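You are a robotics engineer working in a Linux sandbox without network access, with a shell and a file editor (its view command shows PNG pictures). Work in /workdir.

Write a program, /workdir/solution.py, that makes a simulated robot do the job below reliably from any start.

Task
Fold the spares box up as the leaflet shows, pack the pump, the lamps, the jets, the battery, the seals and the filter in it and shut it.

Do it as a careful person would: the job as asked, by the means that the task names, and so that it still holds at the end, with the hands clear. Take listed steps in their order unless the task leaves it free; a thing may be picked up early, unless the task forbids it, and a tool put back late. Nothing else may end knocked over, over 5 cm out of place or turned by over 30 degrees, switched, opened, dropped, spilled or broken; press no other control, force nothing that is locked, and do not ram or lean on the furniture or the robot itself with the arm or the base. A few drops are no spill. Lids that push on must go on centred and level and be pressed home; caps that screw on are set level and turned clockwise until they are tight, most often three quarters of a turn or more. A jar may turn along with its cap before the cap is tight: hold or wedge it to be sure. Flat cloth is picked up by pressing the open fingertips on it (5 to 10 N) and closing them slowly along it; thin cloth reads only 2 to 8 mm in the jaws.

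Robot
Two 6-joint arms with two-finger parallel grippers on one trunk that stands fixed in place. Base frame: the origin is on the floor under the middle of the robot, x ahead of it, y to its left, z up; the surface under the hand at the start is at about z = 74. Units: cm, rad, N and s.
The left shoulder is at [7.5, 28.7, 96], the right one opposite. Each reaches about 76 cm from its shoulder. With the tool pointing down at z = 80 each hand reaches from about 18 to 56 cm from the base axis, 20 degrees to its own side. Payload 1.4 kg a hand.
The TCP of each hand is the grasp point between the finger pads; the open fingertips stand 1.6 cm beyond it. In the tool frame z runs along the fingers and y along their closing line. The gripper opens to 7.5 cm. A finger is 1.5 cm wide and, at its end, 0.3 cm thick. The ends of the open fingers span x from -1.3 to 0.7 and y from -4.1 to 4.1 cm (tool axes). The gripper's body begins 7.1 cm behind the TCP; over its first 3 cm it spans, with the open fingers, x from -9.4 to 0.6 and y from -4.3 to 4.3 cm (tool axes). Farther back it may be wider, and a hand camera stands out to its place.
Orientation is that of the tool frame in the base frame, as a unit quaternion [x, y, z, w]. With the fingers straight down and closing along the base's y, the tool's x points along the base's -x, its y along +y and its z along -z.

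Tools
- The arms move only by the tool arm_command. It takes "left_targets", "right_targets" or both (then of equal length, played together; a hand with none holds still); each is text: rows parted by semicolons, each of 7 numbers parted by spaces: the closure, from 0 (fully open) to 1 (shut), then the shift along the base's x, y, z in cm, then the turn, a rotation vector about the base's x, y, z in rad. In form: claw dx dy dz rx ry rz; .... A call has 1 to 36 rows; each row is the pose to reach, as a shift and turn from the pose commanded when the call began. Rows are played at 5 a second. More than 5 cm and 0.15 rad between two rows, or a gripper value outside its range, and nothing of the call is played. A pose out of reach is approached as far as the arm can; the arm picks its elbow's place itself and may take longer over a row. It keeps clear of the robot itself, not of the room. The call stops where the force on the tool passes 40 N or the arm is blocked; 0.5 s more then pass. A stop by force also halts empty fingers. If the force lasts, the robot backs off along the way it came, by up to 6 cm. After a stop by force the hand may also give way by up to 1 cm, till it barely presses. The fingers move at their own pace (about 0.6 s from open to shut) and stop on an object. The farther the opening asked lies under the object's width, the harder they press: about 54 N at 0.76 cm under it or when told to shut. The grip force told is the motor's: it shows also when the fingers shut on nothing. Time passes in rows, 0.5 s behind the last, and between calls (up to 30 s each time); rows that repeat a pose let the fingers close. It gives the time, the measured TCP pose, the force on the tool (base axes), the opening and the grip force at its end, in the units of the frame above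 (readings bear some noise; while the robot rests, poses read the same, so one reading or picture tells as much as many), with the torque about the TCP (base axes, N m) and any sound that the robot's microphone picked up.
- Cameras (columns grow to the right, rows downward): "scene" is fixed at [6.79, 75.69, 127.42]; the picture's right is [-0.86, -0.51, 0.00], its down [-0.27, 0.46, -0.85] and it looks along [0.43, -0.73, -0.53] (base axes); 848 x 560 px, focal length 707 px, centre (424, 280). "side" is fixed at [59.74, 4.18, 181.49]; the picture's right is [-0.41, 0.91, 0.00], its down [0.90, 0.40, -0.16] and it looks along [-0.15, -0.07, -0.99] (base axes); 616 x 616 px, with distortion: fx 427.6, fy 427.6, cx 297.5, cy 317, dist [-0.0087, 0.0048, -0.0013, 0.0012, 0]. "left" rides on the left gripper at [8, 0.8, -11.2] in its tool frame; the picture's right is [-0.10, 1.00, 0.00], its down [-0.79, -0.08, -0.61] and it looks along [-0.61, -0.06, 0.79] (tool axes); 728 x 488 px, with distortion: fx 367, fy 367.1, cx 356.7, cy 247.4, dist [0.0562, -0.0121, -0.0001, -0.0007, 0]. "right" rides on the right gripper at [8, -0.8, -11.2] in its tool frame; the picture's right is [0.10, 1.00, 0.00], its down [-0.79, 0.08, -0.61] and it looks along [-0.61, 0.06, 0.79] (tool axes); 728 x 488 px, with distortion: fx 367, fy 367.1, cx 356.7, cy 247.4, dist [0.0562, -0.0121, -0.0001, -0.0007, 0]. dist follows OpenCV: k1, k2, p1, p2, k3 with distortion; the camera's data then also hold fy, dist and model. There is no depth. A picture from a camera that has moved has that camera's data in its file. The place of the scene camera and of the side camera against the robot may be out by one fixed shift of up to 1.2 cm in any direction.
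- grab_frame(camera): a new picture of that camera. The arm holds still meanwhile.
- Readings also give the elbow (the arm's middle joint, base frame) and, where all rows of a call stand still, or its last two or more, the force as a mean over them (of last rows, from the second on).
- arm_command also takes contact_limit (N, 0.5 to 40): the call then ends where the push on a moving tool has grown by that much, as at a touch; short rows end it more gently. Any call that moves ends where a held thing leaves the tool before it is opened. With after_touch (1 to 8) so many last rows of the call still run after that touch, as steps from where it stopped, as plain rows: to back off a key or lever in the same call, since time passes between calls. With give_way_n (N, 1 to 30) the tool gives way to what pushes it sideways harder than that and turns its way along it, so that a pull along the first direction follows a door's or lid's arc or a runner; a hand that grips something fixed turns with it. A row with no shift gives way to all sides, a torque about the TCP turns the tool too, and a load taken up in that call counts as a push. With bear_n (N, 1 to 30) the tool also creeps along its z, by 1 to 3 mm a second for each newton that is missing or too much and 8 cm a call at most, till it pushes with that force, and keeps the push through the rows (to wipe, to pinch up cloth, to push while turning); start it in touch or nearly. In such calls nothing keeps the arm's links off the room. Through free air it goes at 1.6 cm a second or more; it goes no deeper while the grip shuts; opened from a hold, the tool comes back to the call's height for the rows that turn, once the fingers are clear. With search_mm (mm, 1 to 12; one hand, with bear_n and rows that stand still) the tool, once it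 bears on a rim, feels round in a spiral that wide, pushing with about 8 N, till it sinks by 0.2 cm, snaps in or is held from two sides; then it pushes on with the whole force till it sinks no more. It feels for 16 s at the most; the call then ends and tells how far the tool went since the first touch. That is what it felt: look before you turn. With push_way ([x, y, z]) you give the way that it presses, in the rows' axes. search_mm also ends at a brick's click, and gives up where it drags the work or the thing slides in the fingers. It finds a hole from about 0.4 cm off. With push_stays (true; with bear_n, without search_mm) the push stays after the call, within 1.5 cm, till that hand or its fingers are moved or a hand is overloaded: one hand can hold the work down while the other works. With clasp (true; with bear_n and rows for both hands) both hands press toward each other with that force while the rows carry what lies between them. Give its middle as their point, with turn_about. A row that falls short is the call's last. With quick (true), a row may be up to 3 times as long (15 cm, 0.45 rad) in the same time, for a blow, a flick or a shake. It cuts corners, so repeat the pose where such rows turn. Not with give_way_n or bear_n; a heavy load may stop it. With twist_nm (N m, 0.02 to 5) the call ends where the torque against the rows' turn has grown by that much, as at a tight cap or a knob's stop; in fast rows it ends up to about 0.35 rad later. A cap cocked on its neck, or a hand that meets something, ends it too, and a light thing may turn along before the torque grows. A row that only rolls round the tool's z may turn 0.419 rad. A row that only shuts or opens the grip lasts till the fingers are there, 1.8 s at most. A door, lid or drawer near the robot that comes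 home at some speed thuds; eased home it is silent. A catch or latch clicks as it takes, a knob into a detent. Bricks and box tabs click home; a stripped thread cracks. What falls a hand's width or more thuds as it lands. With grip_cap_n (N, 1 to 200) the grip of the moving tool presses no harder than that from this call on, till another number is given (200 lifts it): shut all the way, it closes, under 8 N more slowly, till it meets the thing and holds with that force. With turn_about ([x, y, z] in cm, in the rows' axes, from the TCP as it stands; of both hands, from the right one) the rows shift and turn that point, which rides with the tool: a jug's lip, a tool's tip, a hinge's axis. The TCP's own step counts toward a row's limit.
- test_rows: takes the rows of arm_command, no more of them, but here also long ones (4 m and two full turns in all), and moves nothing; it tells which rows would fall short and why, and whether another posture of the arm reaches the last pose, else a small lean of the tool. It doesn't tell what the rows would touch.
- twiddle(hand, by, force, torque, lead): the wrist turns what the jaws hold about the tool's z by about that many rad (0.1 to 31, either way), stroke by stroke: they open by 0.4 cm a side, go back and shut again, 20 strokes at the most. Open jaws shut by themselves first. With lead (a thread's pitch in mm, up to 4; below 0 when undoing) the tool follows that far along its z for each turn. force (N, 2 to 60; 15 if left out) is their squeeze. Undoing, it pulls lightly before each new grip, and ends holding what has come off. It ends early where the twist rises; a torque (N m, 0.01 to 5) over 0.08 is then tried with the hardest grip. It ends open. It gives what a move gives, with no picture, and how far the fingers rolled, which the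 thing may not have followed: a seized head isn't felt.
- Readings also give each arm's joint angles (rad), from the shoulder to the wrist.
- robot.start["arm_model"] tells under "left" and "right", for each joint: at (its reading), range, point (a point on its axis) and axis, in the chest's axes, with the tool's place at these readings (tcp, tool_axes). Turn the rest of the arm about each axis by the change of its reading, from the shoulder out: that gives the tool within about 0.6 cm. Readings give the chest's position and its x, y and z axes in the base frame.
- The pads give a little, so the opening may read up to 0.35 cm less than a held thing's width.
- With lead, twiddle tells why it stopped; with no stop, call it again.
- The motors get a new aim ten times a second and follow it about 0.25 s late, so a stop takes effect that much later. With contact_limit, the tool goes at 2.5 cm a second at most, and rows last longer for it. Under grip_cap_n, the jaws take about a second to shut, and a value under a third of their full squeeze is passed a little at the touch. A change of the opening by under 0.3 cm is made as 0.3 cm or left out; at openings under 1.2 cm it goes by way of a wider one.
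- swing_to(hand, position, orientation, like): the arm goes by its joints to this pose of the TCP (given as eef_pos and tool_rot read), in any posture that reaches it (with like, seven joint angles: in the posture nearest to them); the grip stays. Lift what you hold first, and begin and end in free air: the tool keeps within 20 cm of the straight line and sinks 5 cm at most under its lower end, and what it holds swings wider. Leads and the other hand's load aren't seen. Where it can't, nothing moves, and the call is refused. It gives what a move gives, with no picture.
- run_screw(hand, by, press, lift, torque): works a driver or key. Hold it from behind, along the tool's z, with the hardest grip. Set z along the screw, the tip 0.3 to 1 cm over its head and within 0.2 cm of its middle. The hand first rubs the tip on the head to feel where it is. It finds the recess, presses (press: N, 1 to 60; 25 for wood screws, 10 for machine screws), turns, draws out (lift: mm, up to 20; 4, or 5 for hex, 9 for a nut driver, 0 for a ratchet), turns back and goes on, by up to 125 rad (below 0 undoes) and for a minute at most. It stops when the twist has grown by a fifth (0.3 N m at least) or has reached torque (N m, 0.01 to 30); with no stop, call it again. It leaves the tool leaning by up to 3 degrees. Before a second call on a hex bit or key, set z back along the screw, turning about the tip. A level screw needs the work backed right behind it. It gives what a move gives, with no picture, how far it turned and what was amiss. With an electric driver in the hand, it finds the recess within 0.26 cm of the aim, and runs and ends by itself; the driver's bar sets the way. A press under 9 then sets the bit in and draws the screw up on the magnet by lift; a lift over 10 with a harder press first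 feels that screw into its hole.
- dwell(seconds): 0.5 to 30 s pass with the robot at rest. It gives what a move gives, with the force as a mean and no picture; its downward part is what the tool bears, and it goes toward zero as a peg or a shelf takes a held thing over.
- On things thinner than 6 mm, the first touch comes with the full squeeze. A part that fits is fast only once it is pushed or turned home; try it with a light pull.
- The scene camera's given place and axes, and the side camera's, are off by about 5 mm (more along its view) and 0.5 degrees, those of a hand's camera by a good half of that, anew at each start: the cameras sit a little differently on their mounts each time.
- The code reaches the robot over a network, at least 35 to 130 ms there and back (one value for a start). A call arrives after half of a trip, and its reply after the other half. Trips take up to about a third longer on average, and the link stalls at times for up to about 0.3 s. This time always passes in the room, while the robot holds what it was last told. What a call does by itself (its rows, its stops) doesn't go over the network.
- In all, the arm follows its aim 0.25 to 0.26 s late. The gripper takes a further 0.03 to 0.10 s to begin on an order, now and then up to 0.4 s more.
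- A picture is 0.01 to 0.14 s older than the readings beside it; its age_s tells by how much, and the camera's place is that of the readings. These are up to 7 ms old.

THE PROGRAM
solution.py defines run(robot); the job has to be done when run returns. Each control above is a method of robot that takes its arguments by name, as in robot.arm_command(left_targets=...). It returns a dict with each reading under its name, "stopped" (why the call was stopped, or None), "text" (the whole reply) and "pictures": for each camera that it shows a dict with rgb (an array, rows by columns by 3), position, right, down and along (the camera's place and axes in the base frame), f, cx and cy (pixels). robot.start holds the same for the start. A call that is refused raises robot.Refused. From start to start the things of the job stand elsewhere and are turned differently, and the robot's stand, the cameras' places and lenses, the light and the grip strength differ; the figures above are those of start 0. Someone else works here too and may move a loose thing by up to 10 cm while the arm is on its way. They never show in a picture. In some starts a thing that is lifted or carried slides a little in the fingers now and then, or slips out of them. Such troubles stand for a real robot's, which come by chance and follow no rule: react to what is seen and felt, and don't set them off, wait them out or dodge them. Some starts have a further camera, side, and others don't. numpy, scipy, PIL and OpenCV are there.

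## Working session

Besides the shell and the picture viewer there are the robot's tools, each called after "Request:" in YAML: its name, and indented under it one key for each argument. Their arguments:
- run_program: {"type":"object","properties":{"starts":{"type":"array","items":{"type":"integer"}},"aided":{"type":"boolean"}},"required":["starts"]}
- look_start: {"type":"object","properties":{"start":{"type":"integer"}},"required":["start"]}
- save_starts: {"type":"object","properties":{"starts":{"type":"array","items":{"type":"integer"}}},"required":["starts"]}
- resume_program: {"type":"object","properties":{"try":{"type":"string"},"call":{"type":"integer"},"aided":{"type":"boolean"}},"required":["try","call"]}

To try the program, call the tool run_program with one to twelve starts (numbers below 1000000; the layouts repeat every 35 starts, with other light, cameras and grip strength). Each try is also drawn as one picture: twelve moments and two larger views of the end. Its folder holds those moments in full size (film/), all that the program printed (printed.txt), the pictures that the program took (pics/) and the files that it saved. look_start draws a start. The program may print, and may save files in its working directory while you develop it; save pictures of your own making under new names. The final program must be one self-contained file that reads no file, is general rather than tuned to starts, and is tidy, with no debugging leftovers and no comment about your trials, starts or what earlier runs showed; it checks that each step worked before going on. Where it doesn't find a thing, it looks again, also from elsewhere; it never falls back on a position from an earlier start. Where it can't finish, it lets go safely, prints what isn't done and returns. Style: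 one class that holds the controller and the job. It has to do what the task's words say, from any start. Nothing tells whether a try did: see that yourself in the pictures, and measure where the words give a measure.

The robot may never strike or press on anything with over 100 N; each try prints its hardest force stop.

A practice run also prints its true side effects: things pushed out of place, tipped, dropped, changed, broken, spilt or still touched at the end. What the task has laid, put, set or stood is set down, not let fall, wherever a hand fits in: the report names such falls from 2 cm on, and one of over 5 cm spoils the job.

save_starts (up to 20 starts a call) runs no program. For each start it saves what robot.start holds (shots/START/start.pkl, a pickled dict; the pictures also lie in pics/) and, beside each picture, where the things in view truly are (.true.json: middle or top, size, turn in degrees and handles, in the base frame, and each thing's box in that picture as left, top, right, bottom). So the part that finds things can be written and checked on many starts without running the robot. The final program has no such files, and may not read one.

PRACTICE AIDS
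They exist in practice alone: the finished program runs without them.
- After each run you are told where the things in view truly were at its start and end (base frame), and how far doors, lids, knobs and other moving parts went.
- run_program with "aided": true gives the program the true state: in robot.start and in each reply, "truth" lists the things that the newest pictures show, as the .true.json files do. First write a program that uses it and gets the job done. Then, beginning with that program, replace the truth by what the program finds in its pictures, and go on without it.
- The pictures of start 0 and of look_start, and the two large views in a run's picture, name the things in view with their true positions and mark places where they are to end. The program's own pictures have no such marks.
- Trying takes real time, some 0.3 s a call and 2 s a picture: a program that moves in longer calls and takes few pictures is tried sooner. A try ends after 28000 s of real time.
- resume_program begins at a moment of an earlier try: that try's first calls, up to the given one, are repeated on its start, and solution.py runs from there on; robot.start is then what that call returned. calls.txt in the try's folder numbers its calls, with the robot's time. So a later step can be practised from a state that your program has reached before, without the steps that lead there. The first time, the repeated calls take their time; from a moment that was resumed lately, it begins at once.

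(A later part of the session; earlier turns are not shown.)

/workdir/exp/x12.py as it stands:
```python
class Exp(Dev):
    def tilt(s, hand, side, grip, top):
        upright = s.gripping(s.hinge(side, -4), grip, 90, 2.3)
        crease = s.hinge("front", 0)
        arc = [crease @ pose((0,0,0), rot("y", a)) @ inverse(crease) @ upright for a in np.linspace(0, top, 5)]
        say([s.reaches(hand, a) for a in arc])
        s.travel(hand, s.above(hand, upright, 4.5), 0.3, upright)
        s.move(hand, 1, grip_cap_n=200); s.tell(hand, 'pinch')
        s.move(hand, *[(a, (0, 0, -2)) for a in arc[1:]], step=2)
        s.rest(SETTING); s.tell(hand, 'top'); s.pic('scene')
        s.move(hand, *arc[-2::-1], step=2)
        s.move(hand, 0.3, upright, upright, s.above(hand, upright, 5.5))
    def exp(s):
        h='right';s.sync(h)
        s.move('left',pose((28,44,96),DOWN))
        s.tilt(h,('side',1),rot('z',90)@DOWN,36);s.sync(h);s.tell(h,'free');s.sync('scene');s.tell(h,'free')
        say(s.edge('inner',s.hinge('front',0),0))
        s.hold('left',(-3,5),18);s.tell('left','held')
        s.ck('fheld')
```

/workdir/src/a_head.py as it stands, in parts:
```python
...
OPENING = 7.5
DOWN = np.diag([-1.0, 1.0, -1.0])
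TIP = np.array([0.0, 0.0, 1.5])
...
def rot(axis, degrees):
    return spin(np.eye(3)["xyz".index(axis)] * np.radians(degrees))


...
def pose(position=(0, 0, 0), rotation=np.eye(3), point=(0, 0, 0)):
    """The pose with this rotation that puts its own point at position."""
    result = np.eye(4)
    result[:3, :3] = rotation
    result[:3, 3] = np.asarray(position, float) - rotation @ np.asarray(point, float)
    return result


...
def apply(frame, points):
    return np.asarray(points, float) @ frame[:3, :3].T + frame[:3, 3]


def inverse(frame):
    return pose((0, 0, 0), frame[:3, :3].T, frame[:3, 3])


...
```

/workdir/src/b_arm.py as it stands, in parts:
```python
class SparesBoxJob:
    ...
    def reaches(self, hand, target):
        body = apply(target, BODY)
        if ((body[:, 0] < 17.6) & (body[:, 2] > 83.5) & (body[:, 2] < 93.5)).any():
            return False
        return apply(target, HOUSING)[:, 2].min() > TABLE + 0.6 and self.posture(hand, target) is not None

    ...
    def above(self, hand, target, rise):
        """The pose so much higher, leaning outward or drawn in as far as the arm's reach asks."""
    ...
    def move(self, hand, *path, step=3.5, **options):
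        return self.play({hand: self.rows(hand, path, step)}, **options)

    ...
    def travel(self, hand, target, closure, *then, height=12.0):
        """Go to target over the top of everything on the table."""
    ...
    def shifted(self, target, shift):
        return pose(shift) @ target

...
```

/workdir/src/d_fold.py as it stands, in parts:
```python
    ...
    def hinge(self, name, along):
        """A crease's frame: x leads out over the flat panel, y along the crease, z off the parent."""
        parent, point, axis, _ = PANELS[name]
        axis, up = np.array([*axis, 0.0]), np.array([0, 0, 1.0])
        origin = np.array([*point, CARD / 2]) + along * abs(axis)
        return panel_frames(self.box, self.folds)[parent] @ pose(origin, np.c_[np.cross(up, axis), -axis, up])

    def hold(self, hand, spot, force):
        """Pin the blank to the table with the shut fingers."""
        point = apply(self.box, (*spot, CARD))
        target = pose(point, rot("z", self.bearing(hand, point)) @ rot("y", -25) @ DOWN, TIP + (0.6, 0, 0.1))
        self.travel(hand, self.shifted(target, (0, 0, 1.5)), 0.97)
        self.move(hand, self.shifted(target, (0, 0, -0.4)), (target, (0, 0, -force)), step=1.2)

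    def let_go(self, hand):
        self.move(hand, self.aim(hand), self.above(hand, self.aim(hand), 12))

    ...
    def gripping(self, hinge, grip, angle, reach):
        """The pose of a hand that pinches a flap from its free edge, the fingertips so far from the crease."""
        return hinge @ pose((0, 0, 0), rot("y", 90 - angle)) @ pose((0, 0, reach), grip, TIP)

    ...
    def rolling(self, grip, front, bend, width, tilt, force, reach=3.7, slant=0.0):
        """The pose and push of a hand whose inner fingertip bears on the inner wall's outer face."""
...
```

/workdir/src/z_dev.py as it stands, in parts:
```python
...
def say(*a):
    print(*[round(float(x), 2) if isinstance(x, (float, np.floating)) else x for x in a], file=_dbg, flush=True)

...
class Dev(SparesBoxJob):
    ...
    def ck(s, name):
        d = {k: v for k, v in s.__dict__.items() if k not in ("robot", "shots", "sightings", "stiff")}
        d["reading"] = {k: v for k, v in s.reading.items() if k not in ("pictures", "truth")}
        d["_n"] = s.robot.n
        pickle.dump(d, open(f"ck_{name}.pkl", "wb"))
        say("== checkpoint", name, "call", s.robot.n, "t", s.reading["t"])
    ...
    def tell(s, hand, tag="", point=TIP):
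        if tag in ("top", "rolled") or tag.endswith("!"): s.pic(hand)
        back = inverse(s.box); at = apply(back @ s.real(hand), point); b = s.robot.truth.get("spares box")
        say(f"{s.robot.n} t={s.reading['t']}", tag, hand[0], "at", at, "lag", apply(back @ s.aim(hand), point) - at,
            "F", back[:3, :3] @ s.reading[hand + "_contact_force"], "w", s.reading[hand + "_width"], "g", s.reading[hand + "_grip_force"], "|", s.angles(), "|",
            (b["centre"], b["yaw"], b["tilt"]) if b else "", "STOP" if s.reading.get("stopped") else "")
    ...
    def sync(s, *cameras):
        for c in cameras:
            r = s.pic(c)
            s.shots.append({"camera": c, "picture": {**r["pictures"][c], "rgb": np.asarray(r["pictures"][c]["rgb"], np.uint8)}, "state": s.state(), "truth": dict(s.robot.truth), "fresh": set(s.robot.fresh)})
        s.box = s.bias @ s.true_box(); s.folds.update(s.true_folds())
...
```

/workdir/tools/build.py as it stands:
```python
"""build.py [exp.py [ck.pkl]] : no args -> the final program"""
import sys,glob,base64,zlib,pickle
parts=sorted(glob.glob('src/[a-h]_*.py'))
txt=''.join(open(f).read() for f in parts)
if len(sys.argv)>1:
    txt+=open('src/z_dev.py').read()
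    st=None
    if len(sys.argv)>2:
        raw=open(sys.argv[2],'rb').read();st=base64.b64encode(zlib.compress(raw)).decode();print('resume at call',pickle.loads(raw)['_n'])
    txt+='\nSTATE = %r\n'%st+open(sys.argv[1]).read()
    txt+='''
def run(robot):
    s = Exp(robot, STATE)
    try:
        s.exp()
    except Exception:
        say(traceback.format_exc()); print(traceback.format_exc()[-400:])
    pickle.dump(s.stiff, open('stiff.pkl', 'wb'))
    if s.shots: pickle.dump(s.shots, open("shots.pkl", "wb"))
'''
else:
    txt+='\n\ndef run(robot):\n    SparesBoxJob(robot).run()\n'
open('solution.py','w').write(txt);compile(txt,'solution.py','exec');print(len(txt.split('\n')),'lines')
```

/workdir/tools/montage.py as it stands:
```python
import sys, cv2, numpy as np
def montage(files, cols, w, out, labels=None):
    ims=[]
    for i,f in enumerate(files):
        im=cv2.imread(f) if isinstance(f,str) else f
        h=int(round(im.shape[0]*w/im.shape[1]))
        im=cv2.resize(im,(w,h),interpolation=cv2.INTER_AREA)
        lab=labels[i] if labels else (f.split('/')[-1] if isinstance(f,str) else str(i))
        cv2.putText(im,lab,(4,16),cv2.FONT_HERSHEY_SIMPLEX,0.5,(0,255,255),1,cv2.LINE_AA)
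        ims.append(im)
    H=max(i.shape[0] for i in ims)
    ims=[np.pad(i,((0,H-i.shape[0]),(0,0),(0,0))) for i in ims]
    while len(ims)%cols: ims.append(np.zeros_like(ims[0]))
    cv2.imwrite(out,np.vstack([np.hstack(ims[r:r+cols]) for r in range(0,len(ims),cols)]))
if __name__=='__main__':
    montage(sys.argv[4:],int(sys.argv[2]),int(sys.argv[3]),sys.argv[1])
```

```bash
cd /workdir && R=$(ls -d runs/*|tail -1); cat $R/dbg.txt; python3 tools/montage.py tmp/m.png 2 640 $(ls $R/pics/*.png | tail -4)
```

```text
[False, True, True, True, True]
Traceback (most recent call last):
  File "solution.py", line 988, in run
    s.exp()
    ~~~~~^^
  File "solution.py", line 980, in exp
    s.tilt(h,('side',1),rot('z',90)@DOWN,36);s.sync(h);s.tell(h,'free');s.sync('scene');s.tell(h,'free')
    ~~~~~~^^^^^^^^^^^^^^^^^^^^^^^^^^^^^^^^^^
  File "solution.py", line 971, in tilt
    s.travel(hand, s.above(hand, upright, 4.5), 0.3, upright)
    ~~~~~~~~^^^^^^^^^^^^^^^^^^^^^^^^^^^^^^^^^^^^^^^^^^^^^^^^^
  File "solution.py", line 429, in travel
    return self.move(hand, path[0], closure, *path[1:], target, *then)
           ~~~~~~~~~^^^^^^^^^^^^^^^^^^^^^^^^^^^^^^^^^^^^^^^^^^^^^^^^^^
  File "solution.py", line 417, in move
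    return self.play({hand: self.rows(hand, path, step)}, **options)
                            ~~~~~~~~~^^^^^^^^^^^^^^^^^^
  File "solution.py", line 363, in rows
    way = self.way(hand, here, joints, target, step, change)
  File "solution.py", line 386, in way
    raise Unfinished(f"the {hand} hand can't reach {np.round(target[:3, 3])}")
<run_path>.Unfinished: the right hand can't reach [50. -2. 78.]
```

View /workdir/tmp/m.png

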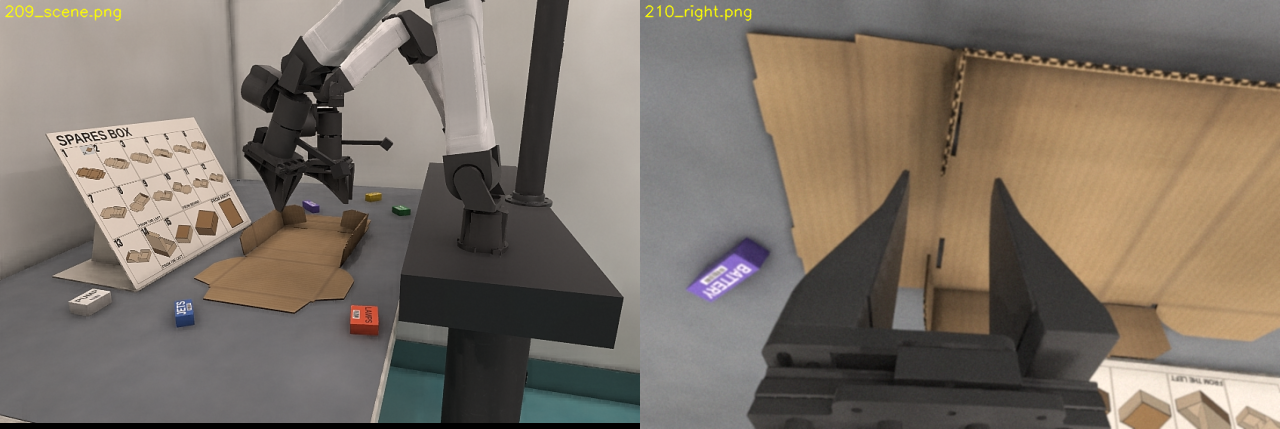

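```bash
cd /workdir && python3 - <<'E'
s=open('exp/x12.py').read()
s=s.replace("s.tilt(h,('side',1),rot('z',90)@DOWN,36)","""G=[(('side',-1),rot('z',f)@rot('y',-l)@DOWN) for l in (0,12) for f in (90,-90)]
        G=[g for g in G if s.reaches(h,s.gripping(s.hinge(g[0],-4),g[1],90,2.3))];say(len(G))
        s.tilt(h,*G[0],36)""")
open('exp/x12.py','w').write(s)
E
python3 tools/build.py exp/x12.py runs/032_start10/ck_ear2.pkl
```

```text
resume at call 171
995 lines
```

Request:
resume_program:
  try: "runs/032_start10"
  call: 171
  aided: true

```text
start 10: the program ran to its end; ended at 380 s after 14 calls; force stops 0; side effects: none; picture: runs/035_start10/film.png
truly, at the start (base frame, cm): spares box middle [34.9, 1.3, 74.1], turned -9.0 degrees; pump middle [64.8, 42.1, 75.0], turned -92.0 degrees; spares box inside top [34.9, 1.5, 74.3], turned -9.0 degrees; lamps middle [21.8, 36.0, 74.8], turned 100.0 degrees; jets middle [48.6, 41.2, 74.9], turned -56.0 degrees; battery middle [47.7, -23.5, 75.0], turned -49.0 degrees; seals middle [22.6, -26.4, 74.8], turned 124.0 degrees; filter middle [32.2, -39.1, 75.0], turned -131.0 degrees; spares box left back ear middle [23.9, 13.9, 74.1], turned to 0.0 degrees (shut 90.0, open 0.0); spares box back wall middle [36.5, 12.0, 74.1], turned to -0.0 degrees (shut 90.0, open 0.0); spares box left lid wing middle [26.5, 24.3, 74.1], turned to 0.0 degrees (shut 90.0, open 0.0); spares box lid middle [38.1, 22.2, 74.1], turned to 0.0 degrees (shut 90.0, open 0.0); spares box left side middle [22.2, 3.3, 74.1], turned to 0.0 degrees (shut 90.0, open 0.0); spares box lid flap middle [39.6, 32.0, 74.1], turned to 0.0 degrees (shut 90.0, open 0.0); spares box right back ear middle [49.2, 10.0, 74.1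], turned to 0.0 degrees (shut 90.0, open 0.0); spares box right lid wing middle [49.7, 20.8, 74.1], turned to 0.0 degrees (shut 90.0, open 0.0)
truly, at the end (base frame, cm): spares box middle [39.9, 2.1, 74.2], turned -2.0 degrees; pump middle [64.8, 42.1, 75.0], turned -92.0 degrees; spares box inside top [39.9, 2.2, 74.3], turned -2.0 degrees; lamps middle [21.8, 36.0, 74.8], turned 100.0 degrees; jets middle [48.6, 41.2, 74.9], turned -56.0 degrees; battery middle [47.7, -23.5, 75.0], turned -49.0 degrees; seals middle [22.6, -26.4, 74.8], turned 124.0 degrees; filter middle [32.2, -39.1, 75.0], turned -131.0 degrees; spares box left front ear middle [31.8, -5.7, 77.3], turned to 86.0 degrees (shut 90.0, open 0.0); spares box left side middle [29.2, 2.5, 76.8], turned to 79.2 degrees (shut 90.0, open 0.0); spares box left back ear middle [29.6, 13.2, 76.8], turned to -0.3 degrees (shut 90.0, open 0.0); spares box front wall middle [39.5, -8.6, 74.9], turned to 16.2 degrees (shut 90.0, open 0.0); spares box wall top middle [39.4, -11.5, 75.7], turned to 0.0 degrees (shut 90.0, open 0.0); spares box back wall middle [40.3, 12.9, 74.2], turned to -0.1 degrees (shut 90.0, open 0.0); spares box inner wall middle [39.3, -14.3, 76.5], turned to 0.0 degrees (shut 90.0, open 0.0); spares box lid middle [40.6, 23.2, 74.1], turned to 0.1 degrees (shut 90.0, open 0.0)
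truly, parts that move: spares box left back ear turns from 90 (shut) to 0 (open) degrees: 0 at the start, -0.3 to 0 on the way, -0.3 at the end; spares box back wall turns from 90 (shut) to 0 (open) degrees: -0 at the start, -1.8 to -0 on the way, -0.1 at the end; spares box left lid wing turns from 90 (shut) to 0 (open) degrees: 0 at the start, 0 to 0 on the way, 0 at the end; spares box lid turns from 90 (shut) to 0 (open) degrees: 0 at the start, 0 to 0.1 on the way, 0.1 at the end; spares box left side turns from 90 (shut) to 0 (open) degrees: 0 at the start, 0 to 89.9 on the way, 79.2 at the end; spares box lid flap turns from 90 (shut) to 0 (open) degrees: 0 at the start, 0 to 0 on the way, 0 at the end; spares box right back ear turns from 90 (shut) to 0 (open) degrees: 0 at the start, 0 to 0 on the way, 0 at the end; spares box right lid wing turns from 90 (shut) to 0 (open) degrees: 0 at the start, 0 to 0 on the way, 0 at the end
```

```bash
cd /workdir && R=$(ls -d runs/*|tail -1); cat $R/dbg.txt; python3 tools/montage.py tmp/m.png 2 640 $(ls $R/pics/*.png | tail -4)
```

```text
2
[True, True, True, True, True]
175 t=366.1 pinch r at [-10.24  -3.94   2.94] lag [ 0.09 -0.06 -0.49] F [ 0.01 -0.4   0.5 ] w 0.21 g 59.8 | F-=87 S-=90 F+=84 S+?=78 | ([39.9, 2.0, 74.2], -2.0, 0) 
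178 t=372.3 top r at [-10.21  -6.31   4.57] lag [ 0.06  0.16 -0.12] F [0.29 0.31 1.7 ] w 0.21 g 60.0 | F-=86 S-=89 fr=35 bk=-2 F+=84 S+?=78 | ([39.8, 0.6, 78.8], -2.0, 35) 
182 t=376.4 free r at [-10.54  -4.38   7.6 ] lag [0.2  0.27 0.35] F [-0.85 -1.33  0.4 ] w 5.25 g 0.1 | F-=86 S-=79 fr=16 F+=84 S+?=78 | ([39.9, 2.1, 74.2], -2.0, 0) 
183 t=376.4 free r at [-10.54  -4.38   7.6 ] lag [0.2  0.27 0.35] F [-0.85 -1.33  0.4 ] w 5.25 g 0.1 | F-=86 S-=79 fr=16 F+=84 S+?=78 | ([39.9, 2.1, 74.2], -2.0, 0) 
[10.56  0.    3.07]
   ! 184 left hand out of reach, approached as far as the arm can: row 10 (row 10: the arm would meet the other arm; short by 2.0 cm and 0.035 rad)
   ! 185 left hand out of reach, approached as far as the arm can: row 1 (row 1: the arm would meet the other arm; short by 0.9 cm and 0.017 rad)
185 t=379.9 held l at [-5.14 12.65 13.64] lag [0. 0. 0.] F [-0.62  0.58 -0.4 ] w 0.23 g 0.0 | F-=86 S-=79 fr=16 F+?=84 S+?=78 | ([39.9, 2.1, 74.2], -2.0, 0) 
== checkpoint fheld call 185 t 379.9
```

View /workdir/tmp/m.png

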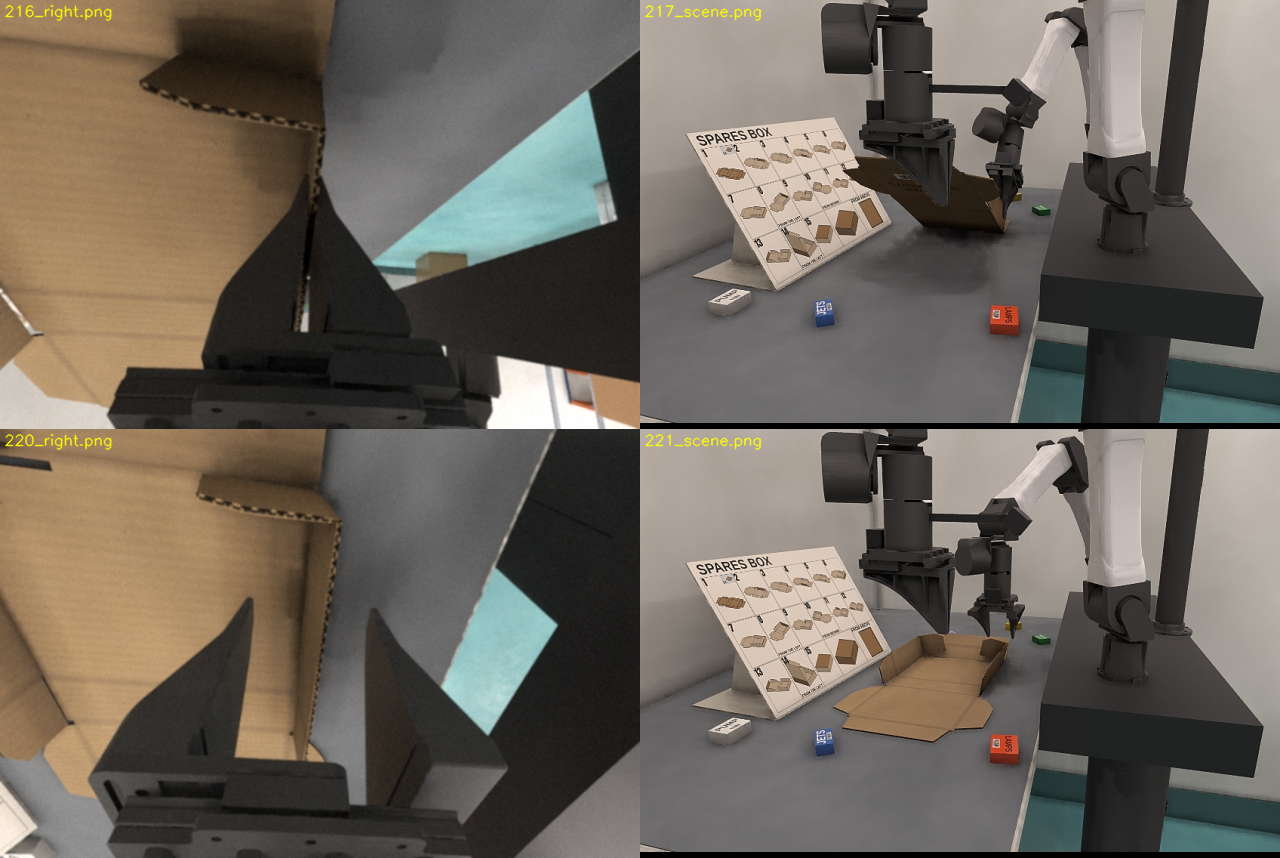

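```bash
cd /workdir
cat > exp/x13.py <<'E'
class Exp(Dev):
    def roll_front(self, hand):
        hinge = self.hinge("front", 0)
        grip = rot("z", 90) @ DOWN
        grip = grip if self.reaches(hand, hinge @ pose((9, 0, 3), grip, TIP)) else rot("z", -90) @ DOWN
        front, bend = self.folds["front"], (self.folds["top"] + self.folds["inner"]) / 2
        edge = self.edge("inner", hinge, 0)
        total = front + 2 * bend
        tilt = np.interp(total, (30, 90), (40, 22))
        under = hinge @ pose((edge[0] - 0.3, 0, max(0.5, edge[2] - 2.0)), rot("y", tilt) @ grip, TIP)
        outside = self.shifted(under, 2 * hinge[:3, 0])
        self.travel(hand, self.above(hand, outside, 3), 0.98, outside, height=14)
        self.hold('left',(-3,5),18);self.tell('left','held')
        self.move(hand, 0.98, under, grip_cap_n=200)
        self.tell(hand, 'under!')
        self.ck('under')
        path = []
        for share in np.linspace(0, 1, 7)[1:]:
            f, b = front + share * (75 - front), bend + share * max(0, 25 - bend)
            total = f + 2 * b
            path.append(self.rolling(grip, f, b, 0.1, np.interp(total, (30, 90), (40, 22)), 2.5, slant=-np.interp(total, (20, 70), (35, 0))))
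        for e in path:
            self.move(hand, e, step=1.5); self.tell(hand, 'up!')
        path = []
        for share in np.linspace(0, 1, 5)[1:]:
            path += [1 - 6.5 * share / OPENING, self.rolling(grip, 75 + 15 * share, b + 5 * share, 6.5 * share, 22, 3)]
        self.move(hand, *path, step=1.5); self.tell(hand, 'open!')
        for bend in (40, 48, 56):
            self.move(hand, self.rolling(grip, 90, bend, 6.5, 22, 4), step=1.5); self.tell(hand, 'down!')
        self.ck('down')
        for bend, tilt in ((57, 20), (63, 17), (70, 12), (77, 8), (84, 3), (90, 0)):
            target = self.rolling(grip, 90, bend, 0, tilt, 0)[0]
            width = max(0.9, (8.3 + apply(inverse(self.box) @ target, TIP)[1] - 0.15) / np.cos(np.radians(tilt)))
            target, push = self.rolling(grip, 90, bend, width, tilt, 5)
            self.move(hand, 1 - width / OPENING, (target, (0, 0, min(-2, push[2]))), step=1.5, grip_cap_n=30); self.tell(hand, 'close!')
        self.move(hand, 0.95, (target, (0, 0, -6)), 0.95); self.tell(hand, 'shut!')
        self.move(hand, 0.6, target, target, self.above(hand, target, 8))
    def exp(s):
        h='right'
        s.move('left',pose((30,30,92),DOWN))
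        s.roll_front(h);s.sync(h);s.tell(h,'free')
        s.let_go('left');s.sync('scene');s.ck('front')
E
python3 tools/build.py exp/x13.py runs/035_start10/ck_fheld.pkl
```

```text
resume at call 185
1016 lines
```

Request:
resume_program:
  try: "runs/035_start10"
  call: 185
  aided: true

```text
start 10: the program ran to its end; ended at 414 s after 44 calls; force stops 0; side effects: spares box inner is still touched; picture: runs/036_start10/film.png
truly, at the start (base frame, cm): spares box middle [34.9, 1.3, 74.1], turned -9.0 degrees; pump middle [64.8, 42.1, 75.0], turned -92.0 degrees; spares box inside top [34.9, 1.5, 74.3], turned -9.0 degrees; lamps middle [21.8, 36.0, 74.8], turned 100.0 degrees; jets middle [48.6, 41.2, 74.9], turned -56.0 degrees; battery middle [47.7, -23.5, 75.0], turned -49.0 degrees; seals middle [22.6, -26.4, 74.8], turned 124.0 degrees; filter middle [32.2, -39.1, 75.0], turned -131.0 degrees; spares box left back ear middle [23.9, 13.9, 74.1], turned to 0.0 degrees (shut 90.0, open 0.0); spares box back wall middle [36.5, 12.0, 74.1], turned to -0.0 degrees (shut 90.0, open 0.0); spares box left lid wing middle [26.5, 24.3, 74.1], turned to 0.0 degrees (shut 90.0, open 0.0); spares box lid middle [38.1, 22.2, 74.1], turned to 0.0 degrees (shut 90.0, open 0.0); spares box left side middle [22.2, 3.3, 74.1], turned to 0.0 degrees (shut 90.0, open 0.0); spares box lid flap middle [39.6, 32.0, 74.1], turned to 0.0 degrees (shut 90.0, open 0.0); spares box right back ear middle [49.2, 10.0, 74.1], turned to 0.0 degrees (shut 90.0, open 0.0); spares box right lid wing middle [49.7, 20.8, 74.1], turned to 0.0 degrees (shut 90.0, open 0.0)
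truly, at the end (base frame, cm): spares box middle [39.9, 2.1, 74.1], turned -2.0 degrees; pump middle [64.8, 42.1, 75.0], turned -92.0 degrees; spares box inside top [39.9, 2.3, 74.3], turned -2.0 degrees; lamps middle [21.8, 36.0, 74.8], turned 100.0 degrees; jets middle [48.6, 41.2, 74.9], turned -56.0 degrees; battery middle [47.7, -23.5, 75.0], turned -49.0 degrees; seals middle [22.6, -26.4, 74.8], turned 124.0 degrees; filter middle [32.2, -39.1, 75.0], turned -131.0 degrees; spares box inner wall middle [39.6, -4.9, 82.0], turned to 2.6 degrees (shut 90.0, open 0.0); spares box wall top middle [39.6, -6.7, 79.7], turned to 45.2 degrees (shut 90.0, open 0.0); spares box front wall middle [39.6, -6.5, 76.8], turned to 80.0 degrees (shut 90.0, open 0.0); spares box left front ear middle [31.8, -5.5, 77.3], turned to 87.2 degrees (shut 90.0, open 0.0); spares box right front ear middle [47.4, -6.1, 77.3], turned to 87.2 degrees (shut 90.0, open 0.0); spares box left back ear middle [29.6, 13.3, 76.8], turned to -0.3 degrees (shut 90.0, open 0.0); spares box left side middle [29.3, 2.5, 76.8], turned to 79.2 degrees (shut 90.0, open 0.0); spares box back wall middle [40.3, 13.0, 74.1], turned to 0.0 degrees (shut 90.0, open 0.0)
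truly, parts that move: spares box left back ear turns from 90 (shut) to 0 (open) degrees: 0 at the start, -0.3 to 0 on the way, -0.3 at the end; spares box back wall turns from 90 (shut) to 0 (open) degrees: -0 at the start, -1.8 to 0.2 on the way, 0 at the end; spares box left lid wing turns from 90 (shut) to 0 (open) degrees: 0 at the start, 0 to 0.3 on the way, 0.3 at the end; spares box lid turns from 90 (shut) to 0 (open) degrees: 0 at the start, 0 to 0.1 on the way, 0.1 at the end; spares box left side turns from 90 (shut) to 0 (open) degrees: 0 at the start, 0 to 89.9 on the way, 79.2 at the end; spares box lid flap turns from 90 (shut) to 0 (open) degrees: 0 at the start, 0 to 0.1 on the way, 0.1 at the end; spares box right back ear turns from 90 (shut) to 0 (open) degrees: 0 at the start, -0.3 to 0 on the way, -0.3 at the end; spares box right lid wing turns from 90 (shut) to 0 (open) degrees: 0 at the start, 0 to 0 on the way, 0 at the end
```

```bash
cd /workdir && R=$(ls -d runs/*|tail -1); cut -c1-175 $R/dbg.txt; python3 tools/montage.py tmp/m.png 4 400 $(ls $R/pics/*.png | tail -20)
```

```text
189 t=390.6 held l at [-2.76  4.83  0.72] lag [-0.52  0.37 -0.43] F [-0.92  0.67 19.2 ] w 0.23 g 0.0 | F-=86 S-=79 fr=16 F+?=84 | ([39.9, 2.1, 74.1], -2.0, 0) 
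191 t=391.4 under! r at [ -0.21 -18.46   1.28] lag [ 0.2   0.05 -0.07] F [-0.29 -0.31 -0.7 ] w 0.13 g 0.2 | F-=86 S-=79 fr=16 F+=84 | ([39.9, 2.1, 74.1], -2.0, 0) 
== checkpoint under call 191 t 391.4
193 t=392.6 up! r at [ -0.26 -16.56   4.66] lag [ 0.26 -0.34 -0.12] F [-1.17 -3.74  0.  ] w 0.13 g 0.1 | F-=86 S-=79 fr=30 top=6 in=5 F+=84 | ([39.9, 2.1, 74.1], -2.0, 0) 
195 t=393.7 up! r at [ -0.28 -15.25   6.39] lag [ 0.28 -0.37 -0.02] F [-0.28 -0.71 -2.7 ] w 0.13 g 0.1 | F-=86 S-=79 fr=40 top=7 in=6 F+=84 | ([39.9, 2.1, 74.1], -2.0, 0) 
197 t=394.7 up! r at [ -0.29 -13.59   7.77] lag [ 0.29 -0.33  0.06] F [-1.68 -0.56 -0.9 ] w 0.13 g 0.0 | F-=86 S-=79 fr=52 top=8 in=7 F+=84 | ([39.9, 2.1, 74.1], -2.0, 0) 
199 t=395.9 up! r at [ -0.3  -11.69   8.88] lag [ 0.3  -0.26 -0.09] F [ 0.84 -1.27 -1.  ] w 0.13 g 0.1 | F-=86 S-=79 fr=64 top=7 in=6 F+=84 | ([39.9, 2.1, 74.1], -2.0, 0) 
201 t=397.0 up! r at [-0.3  -9.83  9.37] lag [ 0.3   0.01 -0.16] F [-2.32 -2.28  1.  ] w 0.13 g 0.1 | F-=86 S-=79 fr=76 top=7 in=6 F+=86 | ([39.9, 2.1, 74.1], -2.0, 0) 
203 t=398.0 up! r at [-0.23 -7.67  9.33] lag [ 0.23 -0.05 -0.24] F [-2.78 -3.6   1.1 ] w 0.13 g 0.0 | F-=90 S-=79 fr=90 top=7 in=6 F+=90 | ([39.9, 2.1, 74.1], -2.0, 0) 
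205 t=399.4 open! r at [-0.16 -8.63  7.51] lag [ 0.16  0.72 -0.61] F [ 0.98 -2.17  4.4 ] w 6.53 g 0.1 | F-=120 S-=77 fr=95 top=20 in=13 F+=118 | ([39.9, 2.1, 74.1], -2.0, 0) 
207 t=400.5 down! r at [-0.09 -7.74  6.21] lag [ 0.09  0.47 -0.55] F [-0.76 -1.13  4.6 ] w 6.55 g 0.2 | F-=119 S-=77 fr=95 top=42 in=13 F+=118 | ([39.9, 2.1, 74.1], -2.0, 0) 
209 t=401.3 down! r at [-0.06 -7.47  5.51] lag [ 0.06  0.39 -0.95] F [-0.81 -2.53  7.  ] w 6.55 g 0.3 | F-=118 S-=77 fr=95 top=54 in=13 F+=118 | ([39.9, 2.1, 74.1], -2.0, 0) 
211 t=402.1 down! r at [-0.02 -7.49  5.32] lag [ 0.02  0.29 -1.85] F [-0.66 -1.02 10.3 ] w 6.55 g 0.6 | F-=118 S-=77 fr=95 top=54 in=13 F+=119 | ([39.9, 2.1, 74.1], -2.0, 0) 
== checkpoint down call 211 t 402.1
213 t=403.4 close! r at [-0.04 -6.27  5.59] lag [ 0.04  0.09 -1.74] F [ 1.31 -3.16 10.6 ] w 4.21 g 1.0 | F-=120 S-=78 fr=95 top=59 in=13 F+=120 | ([39.9, 2.1, 74.1], -2.0, 0) 
215 t=404.2 close! r at [-0.12 -6.08  5.64] lag [ 0.12 -0.25 -2.39] F [-2.67 -3.9  11.3 ] w 3.8 g 0.7 | F-=120 S-=79 fr=95 top=59 in=13 F+=120 | ([39.9, 2.1, 74.1], -2.0, 0) 
217 t=405.2 close! r at [-0.07 -6.23  5.73] lag [ 0.07 -0.37 -3.03] F [-2.56 -4.19 14.7 ] w 3.15 g 0.7 | F-=120 S-=79 fr=95 top=60 in=13 F+=121 | ([39.9, 2.1, 74.1], -2.0, 0) 
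219 t=406.3 close! r at [ 0.02 -6.22  5.82] lag [-0.02 -0.73 -3.58] F [-2.89 -3.2  16.5 ] w 2.39 g 0.0 | F-=124 S-=79 fr=95 top=63 in=11 F+=126 | ([39.9, 2.1, 74.1], -2.0, 0) 
221 t=407.3 close! r at [ 0.05 -6.06  5.93] lag [-0.05 -1.29 -3.99] F [-2.22 -2.38 15.6 ] w 1.64 g 0.0 | F-=124 S-=79 fr=95 top=65 in=9 F+=124 | ([39.9, 2.1, 74.1], -2.0, 0) 
223 t=408.6 close! r at [ 0.22 -5.95  5.92] lag [-0.22 -1.82 -4.15] F [ 0.13 -0.8  16.6 ] w 0.94 g 0.9 | F-=125 S-=80 fr=94 top=67 in=9 F+=125 | ([39.9, 2.1, 74.1], -2.0, 0) 
225 t=410.1 shut! r at [ 0.23 -5.71  5.83] lag [-0.23 -2.06 -4.06] F [-0.81  0.37 18.6 ] w 0.31 g 2.6 | F-=126 S-=82 fr=94 top=70 in=9 F+=126 | ([39.9, 2.1, 74.1], -2.0, 0) 
227 t=411.9 free r at [-0.28 -8.24  9.05] lag [0.28 0.47 0.72] F [ 0.23 -0.89 -0.1 ] w 3.02 g 0.0 | F-=87 S-=79 fr=80 top=45 in=3 F+=87 | ([39.9, 2.1, 74.1], -2.0, 0) 
== checkpoint front call 229 t 414.3
```

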